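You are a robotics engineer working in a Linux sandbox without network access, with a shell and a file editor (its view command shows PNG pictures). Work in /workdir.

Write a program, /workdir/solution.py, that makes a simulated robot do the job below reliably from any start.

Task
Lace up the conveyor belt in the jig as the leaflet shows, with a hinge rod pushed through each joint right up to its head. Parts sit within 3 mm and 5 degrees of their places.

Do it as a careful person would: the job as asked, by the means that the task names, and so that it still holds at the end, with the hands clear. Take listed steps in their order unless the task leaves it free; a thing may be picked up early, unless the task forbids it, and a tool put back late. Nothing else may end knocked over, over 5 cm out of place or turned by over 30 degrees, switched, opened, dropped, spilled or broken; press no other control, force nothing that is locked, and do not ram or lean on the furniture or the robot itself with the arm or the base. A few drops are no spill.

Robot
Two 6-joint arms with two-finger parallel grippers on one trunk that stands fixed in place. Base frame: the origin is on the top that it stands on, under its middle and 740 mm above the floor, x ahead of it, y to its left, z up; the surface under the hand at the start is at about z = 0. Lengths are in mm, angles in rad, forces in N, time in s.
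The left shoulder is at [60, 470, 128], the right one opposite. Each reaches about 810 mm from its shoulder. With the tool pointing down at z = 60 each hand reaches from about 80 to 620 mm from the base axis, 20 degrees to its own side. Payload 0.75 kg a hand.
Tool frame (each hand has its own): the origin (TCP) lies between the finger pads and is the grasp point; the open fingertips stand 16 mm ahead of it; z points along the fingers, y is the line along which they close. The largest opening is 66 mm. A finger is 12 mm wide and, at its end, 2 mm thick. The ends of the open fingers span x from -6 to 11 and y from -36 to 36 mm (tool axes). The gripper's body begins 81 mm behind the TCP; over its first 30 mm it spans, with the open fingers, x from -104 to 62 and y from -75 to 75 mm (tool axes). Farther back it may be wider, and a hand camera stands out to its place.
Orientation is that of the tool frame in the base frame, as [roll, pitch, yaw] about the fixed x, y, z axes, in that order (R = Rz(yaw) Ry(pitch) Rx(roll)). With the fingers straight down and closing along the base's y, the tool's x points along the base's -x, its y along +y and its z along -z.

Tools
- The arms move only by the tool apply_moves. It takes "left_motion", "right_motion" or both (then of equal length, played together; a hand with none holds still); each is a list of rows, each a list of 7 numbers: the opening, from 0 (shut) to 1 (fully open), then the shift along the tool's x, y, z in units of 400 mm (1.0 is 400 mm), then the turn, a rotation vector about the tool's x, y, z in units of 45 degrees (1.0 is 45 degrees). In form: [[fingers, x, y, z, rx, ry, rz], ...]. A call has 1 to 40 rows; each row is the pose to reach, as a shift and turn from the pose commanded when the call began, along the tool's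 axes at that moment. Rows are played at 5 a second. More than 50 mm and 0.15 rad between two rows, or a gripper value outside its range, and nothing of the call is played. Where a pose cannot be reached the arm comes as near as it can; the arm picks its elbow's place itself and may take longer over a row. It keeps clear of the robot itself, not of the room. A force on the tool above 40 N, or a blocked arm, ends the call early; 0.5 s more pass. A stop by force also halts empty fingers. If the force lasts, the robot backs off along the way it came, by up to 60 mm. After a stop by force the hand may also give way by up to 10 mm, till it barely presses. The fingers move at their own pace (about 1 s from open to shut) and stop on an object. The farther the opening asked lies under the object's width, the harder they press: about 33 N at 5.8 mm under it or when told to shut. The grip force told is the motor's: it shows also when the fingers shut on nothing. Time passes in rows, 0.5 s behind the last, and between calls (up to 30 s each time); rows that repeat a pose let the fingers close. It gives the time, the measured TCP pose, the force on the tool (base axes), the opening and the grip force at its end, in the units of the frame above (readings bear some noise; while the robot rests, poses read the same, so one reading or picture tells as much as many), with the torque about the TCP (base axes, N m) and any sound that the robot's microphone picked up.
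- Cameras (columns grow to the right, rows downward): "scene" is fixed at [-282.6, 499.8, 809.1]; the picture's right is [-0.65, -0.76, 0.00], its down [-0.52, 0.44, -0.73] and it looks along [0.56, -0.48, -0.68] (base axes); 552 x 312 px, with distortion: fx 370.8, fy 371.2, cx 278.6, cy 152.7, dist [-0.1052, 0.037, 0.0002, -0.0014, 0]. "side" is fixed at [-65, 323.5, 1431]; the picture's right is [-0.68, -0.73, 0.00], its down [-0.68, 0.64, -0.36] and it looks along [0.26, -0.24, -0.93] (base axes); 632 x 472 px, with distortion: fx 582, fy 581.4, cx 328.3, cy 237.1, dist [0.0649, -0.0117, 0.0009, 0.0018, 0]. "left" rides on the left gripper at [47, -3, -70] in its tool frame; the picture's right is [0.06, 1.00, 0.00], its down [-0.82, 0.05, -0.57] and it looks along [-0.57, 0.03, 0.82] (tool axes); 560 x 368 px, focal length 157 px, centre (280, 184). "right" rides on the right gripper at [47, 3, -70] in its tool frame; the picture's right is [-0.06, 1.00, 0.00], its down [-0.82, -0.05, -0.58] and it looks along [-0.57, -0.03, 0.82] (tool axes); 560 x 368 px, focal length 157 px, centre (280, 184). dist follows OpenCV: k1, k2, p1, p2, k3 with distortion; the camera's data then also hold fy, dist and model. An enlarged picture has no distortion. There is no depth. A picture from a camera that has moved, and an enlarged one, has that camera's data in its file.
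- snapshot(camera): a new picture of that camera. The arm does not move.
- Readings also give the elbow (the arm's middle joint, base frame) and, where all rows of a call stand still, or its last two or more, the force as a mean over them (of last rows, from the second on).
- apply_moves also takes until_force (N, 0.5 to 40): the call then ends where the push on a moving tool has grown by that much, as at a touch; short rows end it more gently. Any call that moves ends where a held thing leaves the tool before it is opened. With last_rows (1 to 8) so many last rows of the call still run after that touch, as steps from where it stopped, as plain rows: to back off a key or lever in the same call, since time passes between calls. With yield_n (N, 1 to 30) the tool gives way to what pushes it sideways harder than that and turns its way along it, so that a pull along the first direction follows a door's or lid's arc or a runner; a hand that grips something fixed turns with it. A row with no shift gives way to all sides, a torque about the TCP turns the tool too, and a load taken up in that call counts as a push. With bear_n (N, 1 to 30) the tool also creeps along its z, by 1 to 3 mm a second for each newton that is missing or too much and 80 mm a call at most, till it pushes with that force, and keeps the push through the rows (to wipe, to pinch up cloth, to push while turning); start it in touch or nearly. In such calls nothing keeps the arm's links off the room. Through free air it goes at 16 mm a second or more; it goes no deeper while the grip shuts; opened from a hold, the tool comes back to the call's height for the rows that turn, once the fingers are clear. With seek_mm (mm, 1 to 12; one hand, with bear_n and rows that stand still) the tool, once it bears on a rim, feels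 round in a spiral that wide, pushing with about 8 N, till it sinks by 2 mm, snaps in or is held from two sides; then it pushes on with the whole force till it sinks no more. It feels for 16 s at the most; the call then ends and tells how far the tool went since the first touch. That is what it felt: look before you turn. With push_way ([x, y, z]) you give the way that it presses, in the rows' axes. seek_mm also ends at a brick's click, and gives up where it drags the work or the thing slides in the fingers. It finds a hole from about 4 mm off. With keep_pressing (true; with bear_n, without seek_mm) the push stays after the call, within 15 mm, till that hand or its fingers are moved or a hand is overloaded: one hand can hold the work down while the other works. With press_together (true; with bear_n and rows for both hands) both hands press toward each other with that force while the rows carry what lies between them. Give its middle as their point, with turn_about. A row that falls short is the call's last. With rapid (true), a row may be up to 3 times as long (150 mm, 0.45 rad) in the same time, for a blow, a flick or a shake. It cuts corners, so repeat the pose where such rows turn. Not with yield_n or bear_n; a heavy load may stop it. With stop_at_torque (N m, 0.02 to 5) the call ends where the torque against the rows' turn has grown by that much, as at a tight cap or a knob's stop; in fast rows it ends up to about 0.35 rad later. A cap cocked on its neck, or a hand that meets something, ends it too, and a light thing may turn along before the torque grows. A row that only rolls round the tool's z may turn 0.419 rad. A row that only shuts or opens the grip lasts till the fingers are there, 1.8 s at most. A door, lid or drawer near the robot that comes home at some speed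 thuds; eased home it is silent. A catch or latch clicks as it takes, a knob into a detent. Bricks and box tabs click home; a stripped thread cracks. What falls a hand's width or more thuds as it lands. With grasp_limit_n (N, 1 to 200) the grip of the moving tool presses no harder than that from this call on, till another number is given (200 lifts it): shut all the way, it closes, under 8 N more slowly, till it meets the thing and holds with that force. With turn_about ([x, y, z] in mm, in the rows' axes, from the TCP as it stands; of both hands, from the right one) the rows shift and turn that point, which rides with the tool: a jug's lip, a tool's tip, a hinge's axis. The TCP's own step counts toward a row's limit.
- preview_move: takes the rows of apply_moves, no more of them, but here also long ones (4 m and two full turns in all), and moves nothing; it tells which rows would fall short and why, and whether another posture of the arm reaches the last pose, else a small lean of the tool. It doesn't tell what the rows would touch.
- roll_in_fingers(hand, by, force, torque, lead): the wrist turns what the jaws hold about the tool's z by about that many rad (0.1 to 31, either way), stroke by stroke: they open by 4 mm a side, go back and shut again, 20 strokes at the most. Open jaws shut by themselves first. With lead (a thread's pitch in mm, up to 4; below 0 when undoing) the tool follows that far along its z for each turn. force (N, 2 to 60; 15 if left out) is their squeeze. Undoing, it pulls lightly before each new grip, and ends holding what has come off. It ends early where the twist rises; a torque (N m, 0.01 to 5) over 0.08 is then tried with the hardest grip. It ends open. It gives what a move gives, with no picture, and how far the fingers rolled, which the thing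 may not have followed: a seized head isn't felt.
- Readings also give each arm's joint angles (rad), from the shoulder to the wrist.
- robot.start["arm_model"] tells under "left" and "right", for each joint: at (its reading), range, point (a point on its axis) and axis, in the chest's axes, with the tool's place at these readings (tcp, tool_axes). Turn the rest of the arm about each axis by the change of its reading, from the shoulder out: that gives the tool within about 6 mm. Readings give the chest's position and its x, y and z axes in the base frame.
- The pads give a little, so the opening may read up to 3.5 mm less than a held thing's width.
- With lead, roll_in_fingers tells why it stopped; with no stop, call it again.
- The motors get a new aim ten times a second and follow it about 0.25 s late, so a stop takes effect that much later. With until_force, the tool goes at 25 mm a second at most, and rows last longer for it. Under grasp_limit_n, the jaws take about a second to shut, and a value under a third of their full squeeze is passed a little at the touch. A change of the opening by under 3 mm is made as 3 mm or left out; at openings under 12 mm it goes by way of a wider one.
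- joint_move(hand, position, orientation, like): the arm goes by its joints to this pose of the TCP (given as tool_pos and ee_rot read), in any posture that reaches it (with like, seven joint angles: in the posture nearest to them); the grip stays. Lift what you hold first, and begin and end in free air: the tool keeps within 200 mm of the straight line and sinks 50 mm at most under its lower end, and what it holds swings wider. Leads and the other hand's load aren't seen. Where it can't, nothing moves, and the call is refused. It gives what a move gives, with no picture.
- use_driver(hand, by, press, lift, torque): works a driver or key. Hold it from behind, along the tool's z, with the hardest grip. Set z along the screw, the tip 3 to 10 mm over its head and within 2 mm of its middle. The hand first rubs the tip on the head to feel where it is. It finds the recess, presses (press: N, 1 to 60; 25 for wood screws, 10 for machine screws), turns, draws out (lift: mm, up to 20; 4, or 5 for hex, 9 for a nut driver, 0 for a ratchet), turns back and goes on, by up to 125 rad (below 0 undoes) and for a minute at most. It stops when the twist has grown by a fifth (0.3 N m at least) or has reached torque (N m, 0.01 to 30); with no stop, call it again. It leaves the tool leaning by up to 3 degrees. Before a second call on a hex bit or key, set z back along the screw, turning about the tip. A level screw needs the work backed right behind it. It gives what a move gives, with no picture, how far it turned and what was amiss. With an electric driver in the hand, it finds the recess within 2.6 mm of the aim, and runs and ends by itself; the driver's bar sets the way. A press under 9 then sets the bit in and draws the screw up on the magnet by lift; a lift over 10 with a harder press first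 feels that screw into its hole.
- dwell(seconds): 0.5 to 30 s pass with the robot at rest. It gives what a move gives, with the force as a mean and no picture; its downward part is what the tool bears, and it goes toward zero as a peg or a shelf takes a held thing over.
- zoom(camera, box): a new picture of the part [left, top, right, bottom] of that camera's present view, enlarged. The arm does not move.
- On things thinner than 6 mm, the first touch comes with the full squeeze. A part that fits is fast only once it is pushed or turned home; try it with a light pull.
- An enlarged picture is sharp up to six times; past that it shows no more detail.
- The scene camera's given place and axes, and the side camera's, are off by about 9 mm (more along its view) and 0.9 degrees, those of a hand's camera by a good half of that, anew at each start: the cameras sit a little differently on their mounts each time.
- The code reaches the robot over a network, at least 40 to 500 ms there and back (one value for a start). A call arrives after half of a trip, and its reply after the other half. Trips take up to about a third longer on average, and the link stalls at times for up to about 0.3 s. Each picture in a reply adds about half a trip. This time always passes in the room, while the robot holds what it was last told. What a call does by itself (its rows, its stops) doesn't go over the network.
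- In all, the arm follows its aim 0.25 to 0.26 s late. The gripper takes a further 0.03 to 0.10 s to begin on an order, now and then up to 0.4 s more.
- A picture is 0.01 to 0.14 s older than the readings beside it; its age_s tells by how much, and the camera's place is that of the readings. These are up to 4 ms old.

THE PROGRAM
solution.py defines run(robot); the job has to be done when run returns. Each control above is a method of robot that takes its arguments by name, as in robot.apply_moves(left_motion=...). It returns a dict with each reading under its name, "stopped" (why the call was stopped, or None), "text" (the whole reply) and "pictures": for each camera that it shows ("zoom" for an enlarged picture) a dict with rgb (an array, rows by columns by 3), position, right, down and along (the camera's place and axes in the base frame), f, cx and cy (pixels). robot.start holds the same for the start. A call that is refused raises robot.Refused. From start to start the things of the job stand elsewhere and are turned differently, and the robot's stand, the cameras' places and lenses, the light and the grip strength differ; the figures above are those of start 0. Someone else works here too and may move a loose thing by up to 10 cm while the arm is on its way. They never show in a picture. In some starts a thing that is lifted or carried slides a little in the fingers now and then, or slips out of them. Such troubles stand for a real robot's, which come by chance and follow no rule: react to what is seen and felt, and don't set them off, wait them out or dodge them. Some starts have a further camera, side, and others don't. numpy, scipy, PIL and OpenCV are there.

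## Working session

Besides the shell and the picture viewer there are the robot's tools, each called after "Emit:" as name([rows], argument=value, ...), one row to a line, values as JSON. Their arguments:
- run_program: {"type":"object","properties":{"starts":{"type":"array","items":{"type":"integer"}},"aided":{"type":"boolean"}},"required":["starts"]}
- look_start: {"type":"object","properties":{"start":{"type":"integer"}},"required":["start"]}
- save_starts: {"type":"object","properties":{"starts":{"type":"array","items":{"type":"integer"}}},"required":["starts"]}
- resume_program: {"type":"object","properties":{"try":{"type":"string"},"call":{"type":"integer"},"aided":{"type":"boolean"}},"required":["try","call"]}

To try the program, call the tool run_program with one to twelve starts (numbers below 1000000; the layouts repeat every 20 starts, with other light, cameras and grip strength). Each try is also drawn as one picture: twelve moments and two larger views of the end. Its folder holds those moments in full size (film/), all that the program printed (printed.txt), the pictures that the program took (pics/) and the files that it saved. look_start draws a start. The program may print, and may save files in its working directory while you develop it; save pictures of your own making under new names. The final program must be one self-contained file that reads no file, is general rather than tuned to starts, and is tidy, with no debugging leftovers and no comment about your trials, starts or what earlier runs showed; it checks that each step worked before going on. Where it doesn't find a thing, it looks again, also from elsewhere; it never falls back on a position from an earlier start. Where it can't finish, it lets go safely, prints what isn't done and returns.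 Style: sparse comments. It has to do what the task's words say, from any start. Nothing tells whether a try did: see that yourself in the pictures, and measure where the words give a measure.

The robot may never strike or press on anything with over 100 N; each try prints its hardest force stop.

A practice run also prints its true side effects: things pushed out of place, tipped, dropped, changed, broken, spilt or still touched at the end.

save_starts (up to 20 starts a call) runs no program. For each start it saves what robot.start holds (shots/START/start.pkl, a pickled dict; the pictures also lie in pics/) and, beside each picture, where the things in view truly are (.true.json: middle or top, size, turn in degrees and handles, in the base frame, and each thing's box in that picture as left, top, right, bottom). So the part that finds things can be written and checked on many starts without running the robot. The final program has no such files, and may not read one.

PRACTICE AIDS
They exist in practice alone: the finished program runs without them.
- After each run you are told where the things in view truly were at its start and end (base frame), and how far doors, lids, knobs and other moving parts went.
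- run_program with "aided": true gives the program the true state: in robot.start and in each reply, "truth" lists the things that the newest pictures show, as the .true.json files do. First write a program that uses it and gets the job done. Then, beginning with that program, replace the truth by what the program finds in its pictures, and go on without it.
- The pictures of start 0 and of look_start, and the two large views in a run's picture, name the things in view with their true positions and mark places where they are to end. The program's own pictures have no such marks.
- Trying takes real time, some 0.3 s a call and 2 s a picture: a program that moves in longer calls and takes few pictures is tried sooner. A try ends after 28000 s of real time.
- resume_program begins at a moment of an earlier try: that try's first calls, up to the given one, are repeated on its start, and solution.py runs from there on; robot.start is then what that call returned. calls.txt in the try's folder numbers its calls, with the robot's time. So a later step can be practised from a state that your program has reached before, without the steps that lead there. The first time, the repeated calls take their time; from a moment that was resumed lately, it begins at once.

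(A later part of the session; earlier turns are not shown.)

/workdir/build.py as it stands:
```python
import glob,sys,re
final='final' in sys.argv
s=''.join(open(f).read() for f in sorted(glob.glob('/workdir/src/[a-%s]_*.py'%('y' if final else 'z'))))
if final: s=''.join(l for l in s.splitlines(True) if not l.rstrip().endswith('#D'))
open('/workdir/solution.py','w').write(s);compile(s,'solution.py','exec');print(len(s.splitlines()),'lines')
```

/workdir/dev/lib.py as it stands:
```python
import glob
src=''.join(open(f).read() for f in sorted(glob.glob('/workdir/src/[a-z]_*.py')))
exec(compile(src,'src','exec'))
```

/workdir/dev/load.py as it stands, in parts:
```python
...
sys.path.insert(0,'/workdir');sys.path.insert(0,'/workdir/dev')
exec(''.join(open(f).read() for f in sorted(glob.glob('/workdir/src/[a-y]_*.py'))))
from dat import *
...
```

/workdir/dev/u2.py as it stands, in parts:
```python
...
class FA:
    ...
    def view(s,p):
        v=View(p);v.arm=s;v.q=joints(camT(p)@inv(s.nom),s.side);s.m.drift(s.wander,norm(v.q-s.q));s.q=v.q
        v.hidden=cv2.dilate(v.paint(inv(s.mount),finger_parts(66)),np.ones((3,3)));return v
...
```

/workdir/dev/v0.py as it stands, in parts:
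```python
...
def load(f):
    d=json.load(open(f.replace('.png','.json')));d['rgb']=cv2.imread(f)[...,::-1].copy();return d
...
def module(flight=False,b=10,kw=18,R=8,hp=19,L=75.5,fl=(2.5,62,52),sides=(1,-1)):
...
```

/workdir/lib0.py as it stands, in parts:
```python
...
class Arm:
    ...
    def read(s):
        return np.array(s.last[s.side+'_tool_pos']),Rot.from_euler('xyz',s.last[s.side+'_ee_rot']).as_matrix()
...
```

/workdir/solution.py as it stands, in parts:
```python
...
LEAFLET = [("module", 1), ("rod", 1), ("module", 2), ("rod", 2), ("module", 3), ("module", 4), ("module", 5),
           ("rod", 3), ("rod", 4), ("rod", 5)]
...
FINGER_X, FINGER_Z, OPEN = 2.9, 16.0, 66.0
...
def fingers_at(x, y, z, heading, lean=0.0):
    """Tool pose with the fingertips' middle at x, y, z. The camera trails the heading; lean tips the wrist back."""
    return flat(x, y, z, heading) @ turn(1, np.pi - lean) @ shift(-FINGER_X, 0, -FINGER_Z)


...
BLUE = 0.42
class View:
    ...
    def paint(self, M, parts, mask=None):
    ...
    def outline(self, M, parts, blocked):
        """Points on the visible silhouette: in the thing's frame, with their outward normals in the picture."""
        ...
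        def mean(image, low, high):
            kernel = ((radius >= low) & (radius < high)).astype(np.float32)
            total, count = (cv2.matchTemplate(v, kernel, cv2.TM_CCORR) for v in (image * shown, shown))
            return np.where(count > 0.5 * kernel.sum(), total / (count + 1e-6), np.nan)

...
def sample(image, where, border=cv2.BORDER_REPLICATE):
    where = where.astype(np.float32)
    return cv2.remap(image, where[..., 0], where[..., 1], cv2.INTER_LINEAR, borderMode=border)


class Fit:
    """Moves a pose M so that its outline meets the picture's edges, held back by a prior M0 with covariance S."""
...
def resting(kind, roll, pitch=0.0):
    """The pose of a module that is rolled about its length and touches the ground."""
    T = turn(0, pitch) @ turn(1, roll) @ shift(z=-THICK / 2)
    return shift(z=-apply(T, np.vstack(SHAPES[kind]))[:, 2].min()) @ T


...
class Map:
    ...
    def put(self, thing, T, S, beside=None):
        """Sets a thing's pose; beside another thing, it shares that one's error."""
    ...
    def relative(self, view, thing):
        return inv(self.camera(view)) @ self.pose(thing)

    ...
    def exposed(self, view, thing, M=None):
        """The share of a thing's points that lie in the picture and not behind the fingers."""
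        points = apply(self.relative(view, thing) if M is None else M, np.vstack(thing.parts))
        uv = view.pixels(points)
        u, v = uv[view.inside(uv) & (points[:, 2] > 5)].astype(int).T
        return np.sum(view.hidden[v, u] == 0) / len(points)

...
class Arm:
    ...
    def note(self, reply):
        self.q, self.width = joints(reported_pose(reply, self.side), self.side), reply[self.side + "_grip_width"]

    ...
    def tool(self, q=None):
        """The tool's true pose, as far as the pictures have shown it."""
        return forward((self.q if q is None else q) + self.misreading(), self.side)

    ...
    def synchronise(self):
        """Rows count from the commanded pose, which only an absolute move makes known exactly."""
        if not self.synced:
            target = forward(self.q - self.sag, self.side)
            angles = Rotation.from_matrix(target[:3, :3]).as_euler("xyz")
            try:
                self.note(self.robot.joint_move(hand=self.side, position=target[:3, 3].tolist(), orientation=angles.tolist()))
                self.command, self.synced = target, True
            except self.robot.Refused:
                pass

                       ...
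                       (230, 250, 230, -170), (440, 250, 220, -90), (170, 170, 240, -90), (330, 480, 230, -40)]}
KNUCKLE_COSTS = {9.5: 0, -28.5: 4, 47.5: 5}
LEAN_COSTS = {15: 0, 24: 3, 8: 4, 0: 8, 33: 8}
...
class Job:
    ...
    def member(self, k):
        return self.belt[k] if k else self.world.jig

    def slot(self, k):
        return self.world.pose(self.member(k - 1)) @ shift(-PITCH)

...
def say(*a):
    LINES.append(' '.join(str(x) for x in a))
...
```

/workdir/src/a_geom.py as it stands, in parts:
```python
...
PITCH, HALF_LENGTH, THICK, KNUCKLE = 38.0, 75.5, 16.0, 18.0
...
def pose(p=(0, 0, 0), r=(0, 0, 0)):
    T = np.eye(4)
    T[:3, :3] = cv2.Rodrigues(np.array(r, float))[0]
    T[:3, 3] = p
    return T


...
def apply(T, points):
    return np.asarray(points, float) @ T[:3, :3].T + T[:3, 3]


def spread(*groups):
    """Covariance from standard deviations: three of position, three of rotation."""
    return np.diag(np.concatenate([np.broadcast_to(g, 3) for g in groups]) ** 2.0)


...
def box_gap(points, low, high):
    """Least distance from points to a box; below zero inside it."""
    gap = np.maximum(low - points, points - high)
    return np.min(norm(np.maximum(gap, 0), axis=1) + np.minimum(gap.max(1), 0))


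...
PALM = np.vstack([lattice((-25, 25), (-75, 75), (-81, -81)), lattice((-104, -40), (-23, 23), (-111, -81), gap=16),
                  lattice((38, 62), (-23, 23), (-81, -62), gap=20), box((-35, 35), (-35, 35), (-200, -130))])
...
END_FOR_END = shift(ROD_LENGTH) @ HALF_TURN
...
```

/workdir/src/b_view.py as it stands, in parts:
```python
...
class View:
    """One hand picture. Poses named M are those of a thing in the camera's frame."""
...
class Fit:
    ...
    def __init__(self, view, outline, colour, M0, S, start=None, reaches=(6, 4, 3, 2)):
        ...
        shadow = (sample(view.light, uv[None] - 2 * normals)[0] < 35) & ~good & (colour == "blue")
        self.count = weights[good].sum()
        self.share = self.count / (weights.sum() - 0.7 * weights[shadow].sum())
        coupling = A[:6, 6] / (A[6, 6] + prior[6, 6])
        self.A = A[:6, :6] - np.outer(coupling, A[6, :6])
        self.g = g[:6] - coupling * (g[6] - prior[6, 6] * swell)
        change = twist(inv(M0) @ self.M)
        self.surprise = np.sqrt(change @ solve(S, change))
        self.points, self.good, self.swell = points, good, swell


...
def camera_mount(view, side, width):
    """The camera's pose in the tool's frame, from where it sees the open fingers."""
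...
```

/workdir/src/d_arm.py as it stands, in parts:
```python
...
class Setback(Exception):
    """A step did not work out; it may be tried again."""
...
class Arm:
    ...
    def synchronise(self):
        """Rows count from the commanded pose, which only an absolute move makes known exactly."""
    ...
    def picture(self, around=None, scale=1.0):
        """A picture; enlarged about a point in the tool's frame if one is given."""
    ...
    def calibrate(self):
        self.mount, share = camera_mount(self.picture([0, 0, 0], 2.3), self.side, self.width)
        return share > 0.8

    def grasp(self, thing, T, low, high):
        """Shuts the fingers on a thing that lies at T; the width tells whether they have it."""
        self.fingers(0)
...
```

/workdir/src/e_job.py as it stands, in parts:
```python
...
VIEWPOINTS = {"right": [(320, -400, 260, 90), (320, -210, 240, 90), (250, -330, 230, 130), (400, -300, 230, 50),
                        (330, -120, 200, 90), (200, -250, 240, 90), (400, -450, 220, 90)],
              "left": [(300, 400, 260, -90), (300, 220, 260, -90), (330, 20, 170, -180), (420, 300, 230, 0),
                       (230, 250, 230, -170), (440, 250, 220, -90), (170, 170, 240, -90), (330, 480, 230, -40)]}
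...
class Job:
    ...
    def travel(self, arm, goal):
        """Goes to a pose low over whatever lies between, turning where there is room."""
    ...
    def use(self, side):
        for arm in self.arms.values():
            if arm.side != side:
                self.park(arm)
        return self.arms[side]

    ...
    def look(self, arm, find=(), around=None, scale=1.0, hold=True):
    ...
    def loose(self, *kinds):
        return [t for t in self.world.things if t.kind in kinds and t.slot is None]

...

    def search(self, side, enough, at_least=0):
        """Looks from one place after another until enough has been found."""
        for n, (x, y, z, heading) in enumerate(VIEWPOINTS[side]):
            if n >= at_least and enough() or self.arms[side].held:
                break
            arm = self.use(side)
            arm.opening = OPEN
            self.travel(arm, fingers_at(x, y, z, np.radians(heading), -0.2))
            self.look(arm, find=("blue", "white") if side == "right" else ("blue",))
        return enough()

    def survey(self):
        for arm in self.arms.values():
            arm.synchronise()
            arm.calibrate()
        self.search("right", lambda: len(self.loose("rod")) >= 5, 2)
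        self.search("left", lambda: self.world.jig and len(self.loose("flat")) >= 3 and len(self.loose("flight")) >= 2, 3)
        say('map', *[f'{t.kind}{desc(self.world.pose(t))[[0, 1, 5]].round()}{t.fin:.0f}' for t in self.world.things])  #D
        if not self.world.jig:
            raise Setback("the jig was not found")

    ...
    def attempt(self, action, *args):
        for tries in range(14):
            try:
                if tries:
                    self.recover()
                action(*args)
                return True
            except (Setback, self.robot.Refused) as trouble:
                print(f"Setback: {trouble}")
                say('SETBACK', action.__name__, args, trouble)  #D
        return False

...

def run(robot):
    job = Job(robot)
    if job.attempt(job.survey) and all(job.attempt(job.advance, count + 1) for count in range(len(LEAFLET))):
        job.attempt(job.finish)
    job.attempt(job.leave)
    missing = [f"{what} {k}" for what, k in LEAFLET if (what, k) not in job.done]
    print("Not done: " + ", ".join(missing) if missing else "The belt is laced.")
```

View /tmp/m2.png

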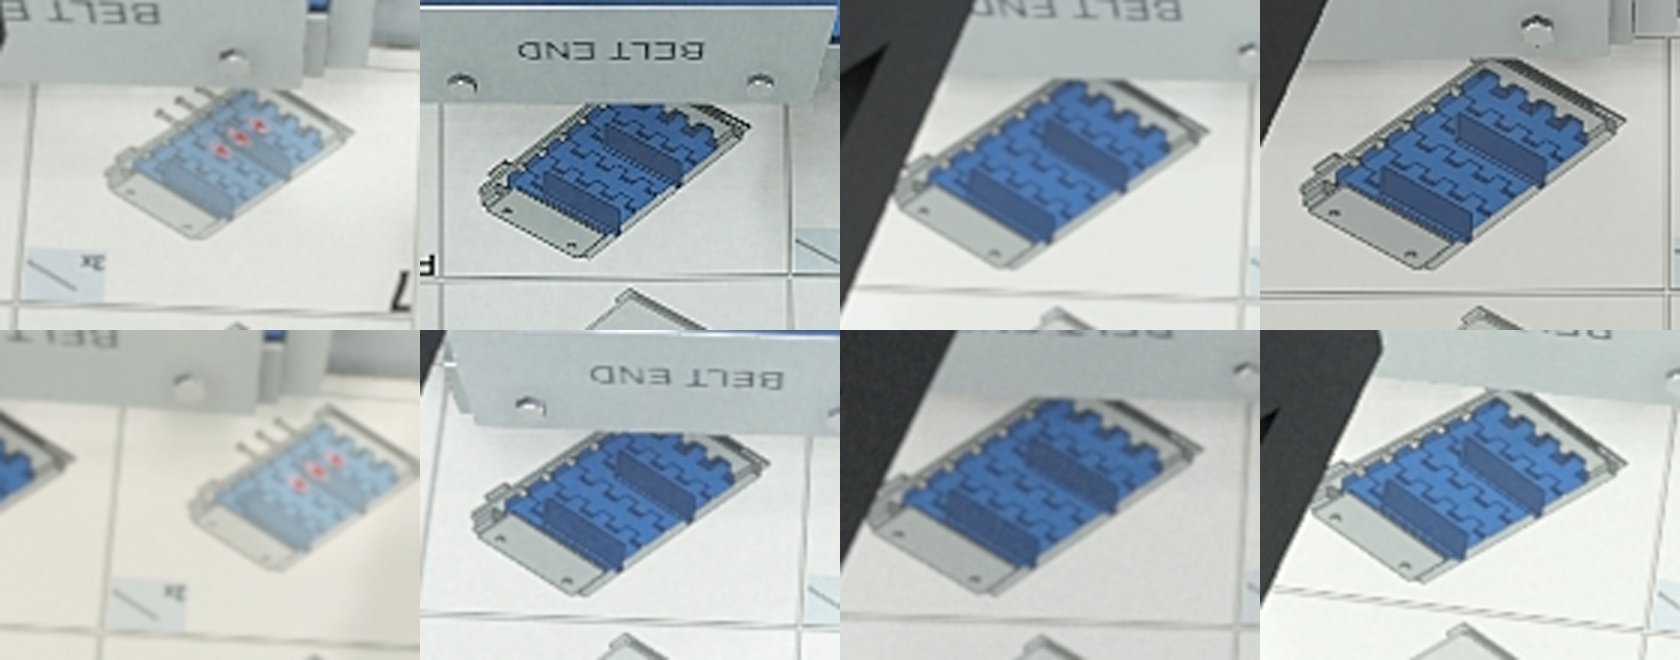

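```bash
cd /workdir && export OPENBLAS_NUM_THREADS=1; cat > /tmp/cal.py <<'E'
import pickle
exec(open('/workdir/dev/lib.py').read())
out=[]
for d in sorted(glob.glob('/workdir/runs/02[2-9]_start*')):
    R,_=pickle.load(open(d+'/rec.pkl','rb'))
    for kw,r in [(kw,r) for n,kw,r in R[:6] if n=='zoom']:
        side=kw['camera']; p=r['pictures']['zoom']; f0=R[0][2]['pictures'][side]['f']
        mount,share=camera_mount(View(p,p['f']/f0),side,R[0][2][side+'_grip_width'])
        out.append((round(share,2),d[-11:],side,mount[:3,3].round(1).tolist()))
out.sort(); print(len(out)); print(*out[:10],sep='\n')
E
python /tmp/cal.py
```

```text
122
(np.float64(0.8), '026_start80', 'right', [47.2, 7.4, -75.6])
(np.float64(0.81), '024_start60', 'right', [41.1, 3.6, -55.9])
(np.float64(0.81), '027_start60', 'right', [41.1, 3.6, -55.9])
(np.float64(0.83), '024_start62', 'left', [38.7, -1.4, -68.6])
(np.float64(0.83), '027_start62', 'left', [38.7, -1.4, -68.6])
(np.float64(0.86), '023_start40', 'right', [42.5, 5.7, -72.3])
(np.float64(0.86), '026_start83', 'left', [43.6, -2.2, -64.2])
(np.float64(0.88), '024_start60', 'left', [41.6, -1.6, -62.9])
(np.float64(0.89), '022_start23', 'right', [44.5, -0.1, -72.6])
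(np.float64(0.9), '024_start64', 'right', [36.7, 6.0, -63.4])
```

```bash
cd /workdir && python - <<'E'
def sub(p,old,new):
    s=open(p).read(); assert s.count(old)==1,(p,old,s.count(old)); open(p,'w').write(s.replace(old,new))
p='src/e_job.py'; s=open(p).read()
old=s[s.index("    def search(self, side, enough"):s.index("        self.search(\"right\", lambda: len(self.loose(\"rod\")) >= 5, 2)")]
sub(p,old,'''    def tour(self, side):
        """Takes the open hand to one viewpoint after another."""
        for x, y, z, heading in VIEWPOINTS[side]:
            arm = self.use(side)
            arm.opening = OPEN
            self.travel(arm, fingers_at(x, y, z, np.radians(heading), -0.2))
            yield arm

    def search(self, side, enough, at_least=0):
        if not self.arms[side].held and (at_least or not enough()):
            for n, arm in enumerate(self.tour(side), 1):
                self.look(arm, find=("blue", "white") if side == "right" else ("blue",))
                if n >= at_least and enough():
                    break
        return enough()

    def survey(self):
        for arm in self.arms.values():
            arm.synchronise()
        for side, arm in self.arms.items():
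            if not (arm.calibrate() or any(arm.calibrate() for _ in self.tour(side))):
                raise Setback(f"the {side} camera cannot make out its fingers")
''')
sub(p,"except (Setback, self.robot.Refused) as trouble:","except (Setback, self.robot.Refused, ValueError) as trouble:")
sub(p,"                say('SETBACK', action.__name__, args, trouble)  #D\n","                say('SETBACK', action.__name__, args, trouble, traceback.format_exc() * isinstance(trouble, ValueError))  #D\n")
old=s[s.index("def run(robot):"):]
sub(p,old,'''def run(robot):
    job = Job(robot)
    laced = job.attempt(job.survey) and all(job.attempt(job.advance, count + 1) for count in range(len(LEAFLET)))
    checked = laced and job.attempt(job.finish)
    clear = job.attempt(job.leave)
    missing = [f"{what} {k}" for what, k in LEAFLET if (what, k) not in job.done]
    missing += [name for name, done in (("the last check", checked), ("clearing the hands", clear)) if not done]
    print("Not done: " + ", ".join(missing) if missing else "The belt is laced.")
''')
sub('src/d_arm.py',"""        self.mount, share = camera_mount(self.picture([0, 0, 0], 2.3), self.side, self.width)
        return share > 0.8
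""","""        mount, share = camera_mount(self.picture([0, 0, 0], 2.3), self.side, self.width)
        if share > 0.7:
            self.mount = mount
        return share > 0.7
""")
sub('src/b_view.py',"        self.points, self.good, self.swell = points, good, swell\n","        self.points, self.good, self.swell = points, good, swell  #D\n")
E
python build.py final; python -m pyflakes solution.py 2>&1 | head; python - <<'E'
import ast,re,collections
s=open('/workdir/solution.py').read(); t=ast.parse(s)
words=collections.Counter(re.findall(r'[A-Za-z_]\w*',s))
for n in ast.walk(t):
    if isinstance(n,(ast.FunctionDef,ast.ClassDef)) and words[n.name]<2: print('unused def',n.name)
    if isinstance(n,ast.Name) and isinstance(n.ctx,ast.Store) and words[n.id]<2: print('unused name',n.id)
    if isinstance(n,ast.Attribute) and isinstance(n.ctx,ast.Store) and len(re.findall(r'\.'+n.attr+r'\b',s))<2: print('unused attr',n.attr)
    if isinstance(n,(ast.Import,ast.ImportFrom)):
        for a in n.names:
            if words[a.asname or a.name]<2: print('unused import',a.name)
    if isinstance(n,ast.FunctionDef):
        st={x.id for x in ast.walk(n) if isinstance(x,ast.Name) and isinstance(x.ctx,ast.Store)}|{a.arg for a in n.args.args}
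        ld={x.id for x in ast.walk(n) if isinstance(x,ast.Name) and isinstance(x.ctx,ast.Load)}
        if st-ld-{'_','self'}: print('unused local',n.name,st-ld-{'_','self'})
print('max line',max(map(len,s.splitlines())),sum(len(l)>120 for l in s.splitlines()))
print([w for w in ('say','LOG','MARKS','SHOTS','FITS','REPLIES','shown','desc','traceback','open') if words[w]])
E
grep -n "shown\|open" solution.py | grep -v opening | head -20; awk 'length>120{print FILENAME": "FNR": "length}' solution.py
```

```text
1532 lines
python3.13: No module named pyflakes
max line 132 17
['shown', 'open']
246:        shown = sample(1 - self.hidden.astype(np.float32), where, cv2.BORDER_CONSTANT)[:, 18] > 0.5
247:        if first < 8 or last > 252 or not (shown[first - 5:first + 12].all() and shown[last - 12:last + 5].all()):
288:        shown = sample(1 - self.hidden.astype(np.float32), where, cv2.BORDER_CONSTANT)
293:            total, count = (cv2.matchTemplate(v, kernel, cv2.TM_CCORR) for v in (image * shown, shown))
402:    """The camera's pose in the tool's frame, from where it sees the open fingers."""
823:        """The tool's true pose, as far as the pictures have shown it."""
1058:        """Takes the open hand to one viewpoint after another."""
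1234:        """How far joint k stands open at its wider end; infinite if it is out of mesh."""
solution.py: 122: 123
solution.py: 245: 122
solution.py: 296: 124
solution.py: 621: 123
solution.py: 636: 126
solution.py: 894: 126
solution.py: 910: 126
solution.py: 930: 121
solution.py: 965: 121
solution.py: 1080: 122
solution.py: 1090: 121
solution.py: 1106: 122
solution.py: 1162: 123
solution.py: 1189: 121
solution.py: 1190: 124
solution.py: 1231: 122
solution.py: 1294: 132
```

```bash
cd /workdir && awk 'length>120{print FNR": "$0}' solution.py
```

```text
122:     knuckles = [np.array([[s * x, s * (66.5 - PITCH * k + e), z] for e in (-KNUCKLE / 2, KNUCKLE / 2) for x, z in profile])
245:         _, first, last = max((total[i + n] - total[i], i + 1, i + n + 1) for n in range(135, 181) for i in range(260 - n))
296:         depth = np.nan_to_num(mean(shade, 3.8, 6.5) - mean(shade, 0, 3.5)) * (mean(sample(self.blue, where), 3.8, 7) > BLUE)
621:         same, other = (Fit(view, lambda M: view.outline(M, rod.parts, blocked), "white", start, spread((3, 1, 0.3), 0.004))
636:         if self.exposed(view, thing) < (0.25 if thing.slot is None else 0.1) or norm(self.relative(view, thing)[:3, 3]) > 520:
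894:                 self.note(self.robot.joint_move(hand=self.side, position=target[:3, 3].tolist(), orientation=angles.tolist()))
910:             picture = self.robot.zoom(camera=self.side, box=np.r_[corner, corner + size / scale].tolist())["pictures"]["zoom"]
930:         self.held, self.hold, self.origin, self.gripped = thing, inv(self.tool()) @ T, self.world.pose(thing), self.width
965:         view.hidden = view.hidden | cv2.dilate(view.paint(inv(self.mount) @ self.hold, self.held.parts), np.ones((3, 3)))
1080:         self.search("left", lambda: self.world.jig and len(self.loose("flat")) >= 3 and len(self.loose("flight")) >= 2, 3)
1090:         for x, y, z, spin in ((0, 0, 130, 0), (0, 0, 170, 0.9), (0, 0, 170, -0.9), (-70, 70, 170, 0), (-70, -70, 170, 0),
1106:             world.things = [t for t in world.things if t is not thing and (t.seen is view or not t.kind == kind == "rod")]
1162:                      for arm, (y, a), lean, heading in product(arms, KNUCKLE_COSTS.items(), range(0, 181, 10), (np.pi, 0))}
1189:         moves = (distance * way for distance in range(0, 60, 4) for way in np.array([[0, 1, 0], [0, -1, 0], [-1, 0, 0]]))
1190:         move = next((m for m in moves if not len(low) or box_gap(low + m, [-237, -82, -60], [55, 89, 60]) > 8), np.zeros(3))
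1231:         self.world.put(self.belt[k], self.slot(k), spread((3, 1.5, 0.2), (0.003, 0.003, 0.03)), beside=self.member(k - 1))
1294:         roll = next((r for r in np.arange(0, 2.1, 0.1) if apply(resting(module.kind, r) @ inv(arm.hold), PALM)[:, 2].min() > 12), 0)
```

```bash
cd /workdir && python - <<'E'
import glob
def sub(old,new):
    hits=[p for p in glob.glob('src/[a-y]_*.py') if old in open(p).read()]
    assert len(hits)==1,(old,hits); s=open(hits[0]).read(); assert s.count(old)==1; open(hits[0],'w').write(s.replace(old,new))
sub("""    knuckles = [np.array([[s * x, s * (66.5 - PITCH * k + e), z] for e in (-KNUCKLE / 2, KNUCKLE / 2) for x, z in profile])
                for s in (-1, 1) for k in range(4)]
""","""    knuckle = np.array([[x, y, z] for y in (-KNUCKLE / 2, KNUCKLE / 2) for x, z in profile])
    knuckles = [(knuckle + [0, 66.5 - PITCH * k, 0]) * [s, s, 1] for s in (-1, 1) for k in range(4)]
""")
sub("""        _, first, last = max((total[i + n] - total[i], i + 1, i + n + 1) for n in range(135, 181) for i in range(260 - n))
""","""        _, first, last = max((total[i + n] - total[i], i + 1, i + n + 1)
                             for n in range(135, 181) for i in range(260 - n))
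""")
sub("""        depth = np.nan_to_num(mean(shade, 3.8, 6.5) - mean(shade, 0, 3.5)) * (mean(sample(self.blue, where), 3.8, 7) > BLUE)
""","""        in_blue = mean(sample(self.blue, where), 3.8, 7) > BLUE
        depth = np.nan_to_num(mean(shade, 3.8, 6.5) - mean(shade, 0, 3.5)) * in_blue
""")
sub("""        same, other = (Fit(view, lambda M: view.outline(M, rod.parts, blocked), "white", start, spread((3, 1, 0.3), 0.004))
                       for start in (M, M @ END_FOR_END))
""","""        outline = partial(view.outline, parts=rod.parts, blocked=blocked)
        same, other = (Fit(view, outline, "white", start, spread((3, 1, 0.3), 0.004)) for start in (M, M @ END_FOR_END))
""")
sub("""        if self.exposed(view, thing) < (0.25 if thing.slot is None else 0.1) or norm(self.relative(view, thing)[:3, 3]) > 520:
""","""        far = norm(self.relative(view, thing)[:3, 3]) > 520
        if far or self.exposed(view, thing) < (0.25 if thing.slot is None else 0.1):
""")
sub("""            angles = Rotation.from_matrix(target[:3, :3]).as_euler("xyz")
            try:
                self.note(self.robot.joint_move(hand=self.side, position=target[:3, 3].tolist(), orientation=angles.tolist()))
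""","""            position, angles = target[:3, 3].tolist(), Rotation.from_matrix(target[:3, :3]).as_euler("xyz").tolist()
            try:
                self.note(self.robot.joint_move(hand=self.side, position=position, orientation=angles))
""")
sub("""            picture = self.robot.zoom(camera=self.side, box=np.r_[corner, corner + size / scale].tolist())["pictures"]["zoom"]
""","""            frame = np.r_[corner, corner + size / scale].tolist()
            picture = self.robot.zoom(camera=self.side, box=frame)["pictures"]["zoom"]
""")
sub("""        self.held, self.hold, self.origin, self.gripped = thing, inv(self.tool()) @ T, self.world.pose(thing), self.width
        self.failures = 0
""","""        self.held, self.hold, self.origin = thing, inv(self.tool()) @ T, self.world.pose(thing)
        self.gripped, self.failures = self.width, 0
""")
sub("""        view.hidden = view.hidden | cv2.dilate(view.paint(inv(self.mount) @ self.hold, self.held.parts), np.ones((3, 3)))
""","""        view.hidden |= cv2.dilate(view.paint(inv(self.mount) @ self.hold, self.held.parts), np.ones((3, 3)))
""")
sub("""        self.search("left", lambda: self.world.jig and len(self.loose("flat")) >= 3 and len(self.loose("flight")) >= 2, 3)
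""","""        self.search("left", lambda: self.world.jig and self.loose("flat")[2:] and self.loose("flight")[1:], 3)
""")
sub("""        self.search("left", lambda: self.world.jig and self.loose("flat")[2:] and self.loose("flight")[1:], 3)
""","""        self.search("left", lambda: self.world.jig and len(self.loose("flat")) > 2 and len(self.loose("flight")) > 1, 3)
""")
sub("""        for x, y, z, spin in ((0, 0, 130, 0), (0, 0, 170, 0.9), (0, 0, 170, -0.9), (-70, 70, 170, 0), (-70, -70, 170, 0),
                              (80, 0, 170, 0), (0, 0, 220, 1.6), (0, 0, 220, -1.6)):
""","""        for x, y, z, spin in LOOK_AROUND:
""")
sub("""KNUCKLE_COSTS = {""","""LOOK_AROUND = [(0, 0, 130, 0), (0, 0, 170, 0.9), (0, 0, 170, -0.9), (-70, 70, 170, 0), (-70, -70, 170, 0),
               (80, 0, 170, 0), (0, 0, 220, 1.6), (0, 0, 220, -1.6)]
KNUCKLE_COSTS = {""")
sub("""            world.things = [t for t in world.things if t is not thing and (t.seen is view or not t.kind == kind == "rod")]
""","""            doubtful = [t for t in world.things if t is thing or t.kind == kind == "rod" and t.seen is not view]
            world.things = [t for t in world.things if t not in doubtful]
""")
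sub("""                     for arm, (y, a), lean, heading in product(arms, KNUCKLE_COSTS.items(), range(0, 181, 10), (np.pi, 0))}
""","""                     for arm, (y, a) in product(arms, KNUCKLE_COSTS.items())
                     for lean, heading in product(range(0, 181, 10), (np.pi, 0))}
""")
sub("""        moves = (distance * way for distance in range(0, 60, 4) for way in np.array([[0, 1, 0], [0, -1, 0], [-1, 0, 0]]))
        move = next((m for m in moves if not len(low) or box_gap(low + m, [-237, -82, -60], [55, 89, 60]) > 8), np.zeros(3))
        if move.any():
""","""        moves = (far * way for far in range(0, 60, 4) for way in np.array([[0, 1, 0], [0, -1, 0], [-1, 0, 0]]))
        clear = (move for move in moves if not len(low) or box_gap(low + move, [-237, -82, -60], [55, 89, 60]) > 8)
        move = next(clear, np.zeros(3))
        if move.any():
""")
sub("""        self.world.put(self.belt[k], self.slot(k), spread((3, 1.5, 0.2), (0.003, 0.003, 0.03)), beside=self.member(k - 1))
""","""        doubt = spread((3, 1.5, 0.2), (0.003, 0.003, 0.03))
        self.world.put(self.belt[k], self.slot(k), doubt, beside=self.member(k - 1))
""")
sub("""        roll = next((r for r in np.arange(0, 2.1, 0.1) if apply(resting(module.kind, r) @ inv(arm.hold), PALM)[:, 2].min() > 12), 0)
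""","""        palm = apply(inv(arm.hold), PALM)
        roll = next((r for r in np.arange(0, 2.1, 0.1) if apply(resting(module.kind, r), palm)[:, 2].min() > 12), 0)
""")
E
python build.py final; awk 'length>120{print FNR": "$0}' solution.py; python - <<'E'
import numpy as np
a={};b={}
exec(open('/workdir/src_bak4/a_geom.py').read(),a); exec(open('/workdir/src/a_geom.py').read(),b)
print(all(np.allclose(x,y) for x,y in zip(a['SHAPES']['flight'],b['SHAPES']['flight'])))
E
python build.py
```

```text
1542 lines
True
1627 lines
```

Emit:
run_program(starts=[85,86,87,88,89,90,91,92,93,94])

```text
start 85: the program ran to its end; ended at 770 s after 359 calls; force stops 0; side effects: none; picture: runs/030_start85/film.png
truly, at the start (base frame, mm): flight module middle [379.0, 362.0, 26.0], turned 3.0 degrees; hinge rod middle [288.0, -431.0, 25.0], turned 20.0 degrees; flat belt module middle [208.0, 236.0, 8.0], turned -81.0 degrees; hinge rod middle [322.0, -418.0, 25.0], turned -160.0 degrees; flat belt module middle [127.0, 51.0, 8.0], turned 83.0 degrees; hinge rod middle [355.0, -406.0, 25.0], turned -160.0 degrees; flight module middle [444.0, 225.0, 26.0], turned -88.0 degrees; hinge rod middle [388.0, -394.0, 25.0], turned -160.0 degrees; flat belt module middle [343.0, 165.0, 8.0], turned -73.0 degrees; hinge rod middle [421.0, -382.0, 25.0], turned -160.0 degrees; rod rack middle [355.0, -407.0, 13.0], turned -70.0 degrees; family tray lid middle [305.0, 795.0, 14.0], turned 0.0 degrees; probe chart middle [584.0, -855.0, 133.0], turned -90.0 degrees
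truly, at the end (base frame, mm): flight module middle [367.0, 6.0, 54.0], turned 90.0 degrees; hinge rod middle [311.0, 3.0, 35.0], turned -1.0 degrees; flat belt module middle [330.0, 6.0, 36.0], turned -90.0 degrees; hinge rod middle [273.0, 3.0, 35.0], turned 180.0 degrees; flat belt module middle [217.0, 6.0, 36.0], turned 90.0 degrees; hinge rod middle [236.0, 3.0, 35.0], turned 180.0 degrees; flight module middle [255.0, 6.0, 54.0], turned -90.0 degrees; hinge rod middle [386.0, 2.0, 36.0], turned 180.0 degrees; flat belt module middle [292.0, 6.0, 36.0], turned -90.0 degrees; hinge rod middle [348.0, 3.0, 35.0], turned 180.0 degrees; rod rack middle [348.0, -408.0, 13.0], turned -71.0 degrees
The belt is laced.

start 86: the program ran to its end; ended at 625 s after 366 calls; force stops 0; side effects: none; picture: runs/030_start86/film.png
truly, at the start (base frame, mm): flight module middle [432.0, 466.0, 26.0], turned 121.0 degrees; hinge rod middle [281.0, -268.0, 25.0], turned 20.0 degrees; flat belt module middle [240.0, 263.0, 8.0], turned -89.0 degrees; hinge rod middle [315.0, -255.0, 25.0], turned -160.0 degrees; flat belt module middle [93.0, 167.0, 8.0], turned -95.0 degrees; hinge rod middle [348.0, -243.0, 25.0], turned -160.0 degrees; flight module middle [351.0, 224.0, 26.0], turned 107.0 degrees; hinge rod middle [381.0, -231.0, 25.0], turned -160.0 degrees; flat belt module middle [360.0, -76.0, 8.0], turned 173.0 degrees; hinge rod middle [414.0, -219.0, 25.0], turned -160.0 degrees; rod rack middle [347.0, -244.0, 13.0], turned -70.0 degrees; probe chart middle [634.0, -805.0, 133.0], turned -90.0 degrees
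truly, at the end (base frame, mm): flight module middle [417.0, 56.0, 54.0], turned 90.0 degrees; hinge rod middle [285.0, 53.0, 35.0], turned -1.0 degrees; flat belt module middle [342.0, 56.0, 36.0], turned -90.0 degrees; hinge rod middle [323.0, 53.0, 35.0], turned 180.0 degrees; flat belt module middle [266.0, 56.0, 36.0], turned 89.0 degrees; hinge rod middle [361.0, 53.0, 35.0], turned -180.0 degrees; flight module middle [304.0, 56.0, 54.0], turned 89.0 degrees; hinge rod middle [399.0, 52.0, 35.0], turned 180.0 degrees; flat belt module middle [380.0, 56.0, 36.0], turned 90.0 degrees; hinge rod middle [436.0, 52.0, 36.0], turned 180.0 degrees; rod rack middle [347.0, -244.0, 13.0], turned -69.0 degrees
Setback: the part is no longer where it was
Setback: the part is no longer where it was
The belt is laced.

start 87: the program ran to its end; ended at 680 s after 369 calls; force stops 0; side effects: none; picture: runs/030_start87/film.png
truly, at the start (base frame, mm): flight module middle [241.0, 410.0, 26.0], turned 130.0 degrees; hinge rod middle [197.0, -331.0, 25.0], turned -14.0 degrees; flat belt module middle [125.0, 100.0, 8.0], turned 29.0 degrees; hinge rod middle [232.0, -340.0, 25.0], turned 166.0 degrees; flat belt module middle [303.0, 224.0, 8.0], turned -73.0 degrees; hinge rod middle [266.0, -348.0, 25.0], turned 166.0 degrees; flight module middle [550.0, 275.0, 26.0], turned -115.0 degrees; hinge rod middle [300.0, -357.0, 25.0], turned 166.0 degrees; flat belt module middle [398.0, 175.0, 8.0], turned 90.0 degrees; hinge rod middle [334.0, -365.0, 25.0], turned 166.0 degrees; rod rack middle [265.0, -349.0, 13.0], turned -104.0 degrees
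truly, at the end (base frame, mm): flight module middle [417.0, 6.0, 54.0], turned -90.0 degrees; hinge rod middle [286.0, 3.0, 35.0], turned 0.0 degrees; flat belt module middle [342.0, 6.0, 36.0], turned 90.0 degrees; hinge rod middle [323.0, 2.0, 35.0], turned 180.0 degrees; flat belt module middle [380.0, 6.0, 36.0], turned -90.0 degrees; hinge rod middle [361.0, 2.0, 35.0], turned 180.0 degrees; flight module middle [305.0, 6.0, 54.0], turned -90.0 degrees; hinge rod middle [398.0, 3.0, 35.0], turned 180.0 degrees; flat belt module middle [267.0, 6.0, 36.0], turned 90.0 degrees; hinge rod middle [436.0, 2.0, 36.0], turned 180.0 degrees; rod rack middle [261.0, -348.0, 13.0], turned -104.0 degrees
Setback: the part is no longer where it was
The belt is laced.

start 88: the program ran to its end; ended at 626 s after 359 calls; force stops 0; side effects: none; picture: runs/030_start88/film.png
truly, at the start (base frame, mm): flight module middle [91.0, 248.0, 26.0], turned 4.0 degrees; hinge rod middle [213.0, -327.0, 25.0], turned 15.0 degrees; flat belt module middle [103.0, 88.0, 8.0], turned -104.0 degrees; hinge rod middle [248.0, -318.0, 25.0], turned -165.0 degrees; flat belt module middle [315.0, 148.0, 8.0], turned 91.0 degrees; hinge rod middle [282.0, -309.0, 25.0], turned -165.0 degrees; flight module middle [449.0, 216.0, 26.0], turned 130.0 degrees; hinge rod middle [316.0, -300.0, 25.0], turned -165.0 degrees; flat belt module middle [310.0, 356.0, 8.0], turned -103.0 degrees; hinge rod middle [350.0, -291.0, 25.0], turned -165.0 degrees; rod rack middle [282.0, -310.0, 13.0], turned -75.0 degrees; family tray lid middle [305.0, 745.0, 14.0], turned 0.0 degrees; leaflet middle [571.0, -104.0, 133.0], turned -95.0 degrees
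truly, at the end (base frame, mm): flight module middle [367.0, -44.0, 54.0], turned -90.0 degrees; hinge rod middle [234.0, -47.0, 35.0], turned -1.0 degrees; flat belt module middle [215.0, -44.0, 36.0], turned 89.0 degrees; hinge rod middle [272.0, -47.0, 35.0], turned 179.0 degrees; flat belt module middle [330.0, -44.0, 36.0], turned 90.0 degrees; hinge rod middle [310.0, -47.0, 35.0], turned 180.0 degrees; flight module middle [253.0, -44.0, 54.0], turned 89.0 degrees; hinge rod middle [348.0, -47.0, 35.0], turned 180.0 degrees; flat belt module middle [291.0, -44.0, 36.0], turned 89.0 degrees; hinge rod middle [386.0, -48.0, 36.0], turned 180.0 degrees; rod rack middle [274.0, -312.0, 13.0], turned -76.0 degrees; family tray lid middle [305.0, 745.0, 14.0], turned 0.0 degrees; leaflet middle [571.0, -104.0, 133.0], turned -95.0 degrees
The belt is laced.

start 89: the program ran to its end; ended at 688 s after 399 calls; force stops 0; side effects: none; picture: runs/030_start89/film.png
truly, at the start (base frame, mm): flight module middle [272.0, 400.0, 26.0], turned 144.0 degrees; hinge rod middle [153.0, -338.0, 25.0], turned 26.0 degrees; flat belt module middle [99.0, 128.0, 8.0], turned -158.0 degrees; hinge rod middle [185.0, -322.0, 25.0], turned -154.0 degrees; flat belt module middle [237.0, 179.0, 8.0], turned -94.0 degrees; hinge rod middle [217.0, -306.0, 25.0], turned -154.0 degrees; flight module middle [548.0, 154.0, 26.0], turned 55.0 degrees; hinge rod middle [248.0, -290.0, 25.0], turned -154.0 degrees; flat belt module middle [370.0, 174.0, 8.0], turned -107.0 degrees; hinge rod middle [279.0, -275.0, 25.0], turned -154.0 degrees; rod rack middle [216.0, -307.0, 13.0], turned -64.0 degrees; leaflet middle [571.0, -173.0, 133.0], turned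 -96.0 degrees; family tray lid middle [305.0, 745.0, 14.0], turned 0.0 degrees
truly, at the end (base frame, mm): flight module middle [367.0, -44.0, 54.0], turned -90.0 degrees; hinge rod middle [233.0, -47.0, 35.0], turned -1.0 degrees; flat belt module middle [329.0, -44.0, 36.0], turned -90.0 degrees; hinge rod middle [272.0, -47.0, 35.0], turned 179.0 degrees; flat belt module middle [291.0, -44.0, 36.0], turned -91.0 degrees; hinge rod middle [310.0, -47.0, 35.0], turned 179.0 degrees; flight module middle [253.0, -44.0, 54.0], turned 89.0 degrees; hinge rod middle [348.0, -47.0, 35.0], turned 180.0 degrees; flat belt module middle [215.0, -44.0, 36.0], turned -91.0 degrees; hinge rod middle [386.0, -48.0, 36.0], turned -180.0 degrees; rod rack middle [211.0, -309.0, 13.0], turned -63.0 degrees; leaflet middle [571.0, -173.0, 133.0], turned -96.0 degrees; family tray lid middle [305.0, 745.0, 14.0], turned 0.0 degrees
Setback: the part slipped out of the hand
Setback: the hand did not come down on the part
The belt is laced.

start 90: the program ran to its end; ended at 609 s after 372 calls; force stops 0; side effects: none; picture: runs/030_start90/film.png
truly, at the start (base frame, mm): flight module middle [347.0, 328.0, 26.0], turned 20.0 degrees; hinge rod middle [247.0, -470.0, 25.0], turned 18.0 degrees; flat belt module middle [38.0, 119.0, 8.0], turned -158.0 degrees; hinge rod middle [282.0, -459.0, 25.0], turned -162.0 degrees; flat belt module middle [181.0, 142.0, 8.0], turned -92.0 degrees; hinge rod middle [315.0, -448.0, 25.0], turned -162.0 degrees; flight module middle [341.0, 180.0, 26.0], turned -89.0 degrees; hinge rod middle [348.0, -438.0, 25.0], turned -162.0 degrees; flat belt module middle [260.0, 157.0, 8.0], turned -91.0 degrees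; hinge rod middle [382.0, -427.0, 25.0], turned -162.0 degrees; rod rack middle [315.0, -449.0, 13.0], turned -72.0 degrees; leaflet middle [489.0, -75.0, 133.0], turned -90.0 degrees; family tray lid middle [205.0, 745.0, 14.0], turned 0.0 degrees
truly, at the end (base frame, mm): flight module middle [268.0, -44.0, 54.0], turned 90.0 degrees; hinge rod middle [286.0, -48.0, 36.0], turned 0.0 degrees; flat belt module middle [230.0, -44.0, 36.0], turned -90.0 degrees; hinge rod middle [249.0, -47.0, 35.0], turned 180.0 degrees; flat belt module middle [192.0, -44.0, 36.0], turned -90.0 degrees; hinge rod middle [211.0, -47.0, 35.0], turned 180.0 degrees; flight module middle [155.0, -44.0, 54.0], turned -90.0 degrees; hinge rod middle [174.0, -48.0, 35.0], turned 180.0 degrees; flat belt module middle [117.0, -44.0, 36.0], turned -90.0 degrees; hinge rod middle [136.0, -47.0, 35.0], turned 180.0 degrees; rod rack middle [316.0, -448.0, 13.0], turned -72.0 degrees; leaflet middle [489.0, -75.0, 133.0], turned -90.0 degrees; family tray lid middle [205.0, 745.0, 14.0], turned 0.0 degrees
The belt is laced.

start 91: the program ran to its end; ended at 623 s after 379 calls; force stops 0; side effects: none; picture: runs/030_start91/film.png
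truly, at the start (base frame, mm): flight module middle [237.0, 354.0, 26.0], turned 158.0 degrees; hinge rod middle [169.0, -266.0, 25.0], turned -9.0 degrees; flat belt module middle [72.0, 180.0, 8.0], turned 179.0 degrees; hinge rod middle [205.0, -271.0, 25.0], turned 171.0 degrees; flat belt module middle [195.0, 193.0, 8.0], turned -93.0 degrees; hinge rod middle [240.0, -277.0, 25.0], turned 171.0 degrees; flight module middle [450.0, 230.0, 26.0], turned -47.0 degrees; hinge rod middle [275.0, -282.0, 25.0], turned 171.0 degrees; flat belt module middle [318.0, 165.0, 8.0], turned -86.0 degrees; hinge rod middle [309.0, -288.0, 25.0], turned 171.0 degrees; rod rack middle [239.0, -277.0, 13.0], turned -99.0 degrees; leaflet middle [519.0, -102.0, 133.0], turned -93.0 degrees; family tray lid middle [255.0, 745.0, 14.0], turned 0.0 degrees
truly, at the end (base frame, mm): flight module middle [318.0, -44.0, 54.0], turned -90.0 degrees; hinge rod middle [186.0, -47.0, 35.0], turned 0.0 degrees; flat belt module middle [167.0, -44.0, 36.0], turned 90.0 degrees; hinge rod middle [224.0, -47.0, 35.0], turned -180.0 degrees; flat belt module middle [280.0, -44.0, 36.0], turned 90.0 degrees; hinge rod middle [262.0, -48.0, 35.0], turned -180.0 degrees; flight module middle [205.0, -44.0, 54.0], turned 90.0 degrees; hinge rod middle [299.0, -47.0, 35.0], turned 180.0 degrees; flat belt module middle [243.0, -44.0, 36.0], turned -90.0 degrees; hinge rod middle [336.0, -48.0, 36.0], turned 180.0 degrees; rod rack middle [234.0, -278.0, 13.0], turned -100.0 degrees; leaflet middle [519.0, -102.0, 133.0], turned -93.0 degrees; family tray lid middle [255.0, 745.0, 14.0], turned 0.0 degrees
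Setback: the part slipped out of the hand
The belt is laced.

start 92: the program ran to its end; ended at 639 s after 369 calls; force stops 0; side effects: none; picture: runs/030_start92/film.png
truly, at the start (base frame, mm): flight module middle [238.0, 381.0, 26.0], turned -41.0 degrees; hinge rod middle [247.0, -441.0, 25.0], turned -6.0 degrees; flat belt module middle [25.0, 192.0, 8.0], turned -157.0 degrees; hinge rod middle [284.0, -445.0, 25.0], turned 174.0 degrees; flat belt module middle [257.0, 185.0, 8.0], turned -96.0 degrees; hinge rod middle [318.0, -449.0, 25.0], turned 174.0 degrees; flight module middle [559.0, 216.0, 26.0], turned 142.0 degrees; hinge rod middle [353.0, -453.0, 25.0], turned 174.0 degrees; flat belt module middle [387.0, 183.0, 8.0], turned -83.0 degrees; hinge rod middle [388.0, -457.0, 25.0], turned 174.0 degrees; rod rack middle [318.0, -449.0, 13.0], turned -96.0 degrees; leaflet middle [573.0, -137.0, 133.0], turned -94.0 degrees
truly, at the end (base frame, mm): flight module middle [367.0, -44.0, 54.0], turned 90.0 degrees; hinge rod middle [236.0, -47.0, 35.0], turned 0.0 degrees; flat belt module middle [292.0, -44.0, 36.0], turned -90.0 degrees; hinge rod middle [273.0, -47.0, 35.0], turned 180.0 degrees; flat belt module middle [330.0, -44.0, 36.0], turned -90.0 degrees; hinge rod middle [311.0, -47.0, 35.0], turned 180.0 degrees; flight module middle [255.0, -44.0, 54.0], turned -90.0 degrees; hinge rod middle [349.0, -47.0, 35.0], turned 180.0 degrees; flat belt module middle [217.0, -45.0, 36.0], turned -90.0 degrees; hinge rod middle [386.0, -48.0, 36.0], turned 180.0 degrees; rod rack middle [313.0, -448.0, 13.0], turned -97.0 degrees; leaflet middle [573.0, -137.0, 133.0], turned -94.0 degrees; family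 tray lid middle [305.0, 745.0, 14.0], turned 0.0 degrees
The belt is laced.

start 93: the program ran to its end; ended at 622 s after 354 calls; force stops 0; side effects: none; picture: runs/030_start93/film.png
truly, at the start (base frame, mm): flight module middle [527.0, 392.0, 26.0], turned -81.0 degrees; hinge rod middle [198.0, -225.0, 25.0], turned -14.0 degrees; flat belt module middle [86.0, 219.0, 8.0], turned 151.0 degrees; hinge rod middle [233.0, -234.0, 25.0], turned 166.0 degrees; flat belt module middle [271.0, 241.0, 8.0], turned -88.0 degrees; hinge rod middle [267.0, -243.0, 25.0], turned 166.0 degrees; flight module middle [300.0, 418.0, 26.0], turned 73.0 degrees; hinge rod middle [301.0, -252.0, 25.0], turned 166.0 degrees; flat belt module middle [394.0, 190.0, 8.0], turned 92.0 degrees; hinge rod middle [335.0, -260.0, 25.0], turned 166.0 degrees; rod rack middle [267.0, -243.0, 13.0], turned -104.0 degrees; family tray lid middle [355.0, 795.0, 14.0], turned 0.0 degrees
truly, at the end (base frame, mm): flight module middle [304.0, 6.0, 54.0], turned -90.0 degrees; hinge rod middle [285.0, 3.0, 35.0], turned 0.0 degrees; flat belt module middle [342.0, 6.0, 36.0], turned 90.0 degrees; hinge rod middle [323.0, 3.0, 35.0], turned 180.0 degrees; flat belt module middle [380.0, 6.0, 36.0], turned -90.0 degrees; hinge rod middle [361.0, 2.0, 35.0], turned -180.0 degrees; flight module middle [417.0, 6.0, 54.0], turned -90.0 degrees; hinge rod middle [398.0, 3.0, 35.0], turned 180.0 degrees; flat belt module middle [266.0, 6.0, 36.0], turned 89.0 degrees; hinge rod middle [436.0, 2.0, 36.0], turned 180.0 degrees; rod rack middle [266.0, -243.0, 13.0], turned -104.0 degrees
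The belt is laced.

start 94: the program ran to its end; ended at 681 s after 357 calls; force stops 0; side effects: none; picture: runs/030_start94/film.png
truly, at the start (base frame, mm): flight module middle [241.0, 364.0, 26.0], turned 21.0 degrees; hinge rod middle [228.0, -395.0, 25.0], turned -31.0 degrees; flat belt module middle [135.0, 183.0, 8.0], turned -89.0 degrees; hinge rod middle [259.0, -413.0, 25.0], turned 149.0 degrees; flat belt module middle [220.0, 181.0, 8.0], turned -93.0 degrees; hinge rod middle [289.0, -431.0, 25.0], turned 149.0 degrees; flight module middle [498.0, 263.0, 26.0], turned 131.0 degrees; hinge rod middle [319.0, -449.0, 25.0], turned 149.0 degrees; flat belt module middle [319.0, 115.0, 8.0], turned -95.0 degrees; hinge rod middle [349.0, -467.0, 25.0], turned 149.0 degrees; rod rack middle [288.0, -431.0, 13.0], turned -121.0 degrees
truly, at the end (base frame, mm): flight module middle [368.0, -44.0, 54.0], turned -90.0 degrees; hinge rod middle [236.0, -47.0, 35.0], turned 0.0 degrees; flat belt module middle [330.0, -44.0, 36.0], turned -90.0 degrees; hinge rod middle [273.0, -47.0, 35.0], turned 180.0 degrees; flat belt module middle [292.0, -44.0, 36.0], turned -90.0 degrees; hinge rod middle [311.0, -47.0, 35.0], turned 180.0 degrees; flight module middle [255.0, -44.0, 54.0], turned 90.0 degrees; hinge rod middle [349.0, -47.0, 35.0], turned -180.0 degrees; flat belt module middle [217.0, -44.0, 36.0], turned -90.0 degrees; hinge rod middle [386.0, -48.0, 36.0], turned 180.0 degrees; rod rack middle [284.0, -429.0, 13.0], turned -122.0 degrees; family tray lid middle [305.0, 745.0, 14.0], turned 0.0 degrees
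The belt is laced.
```

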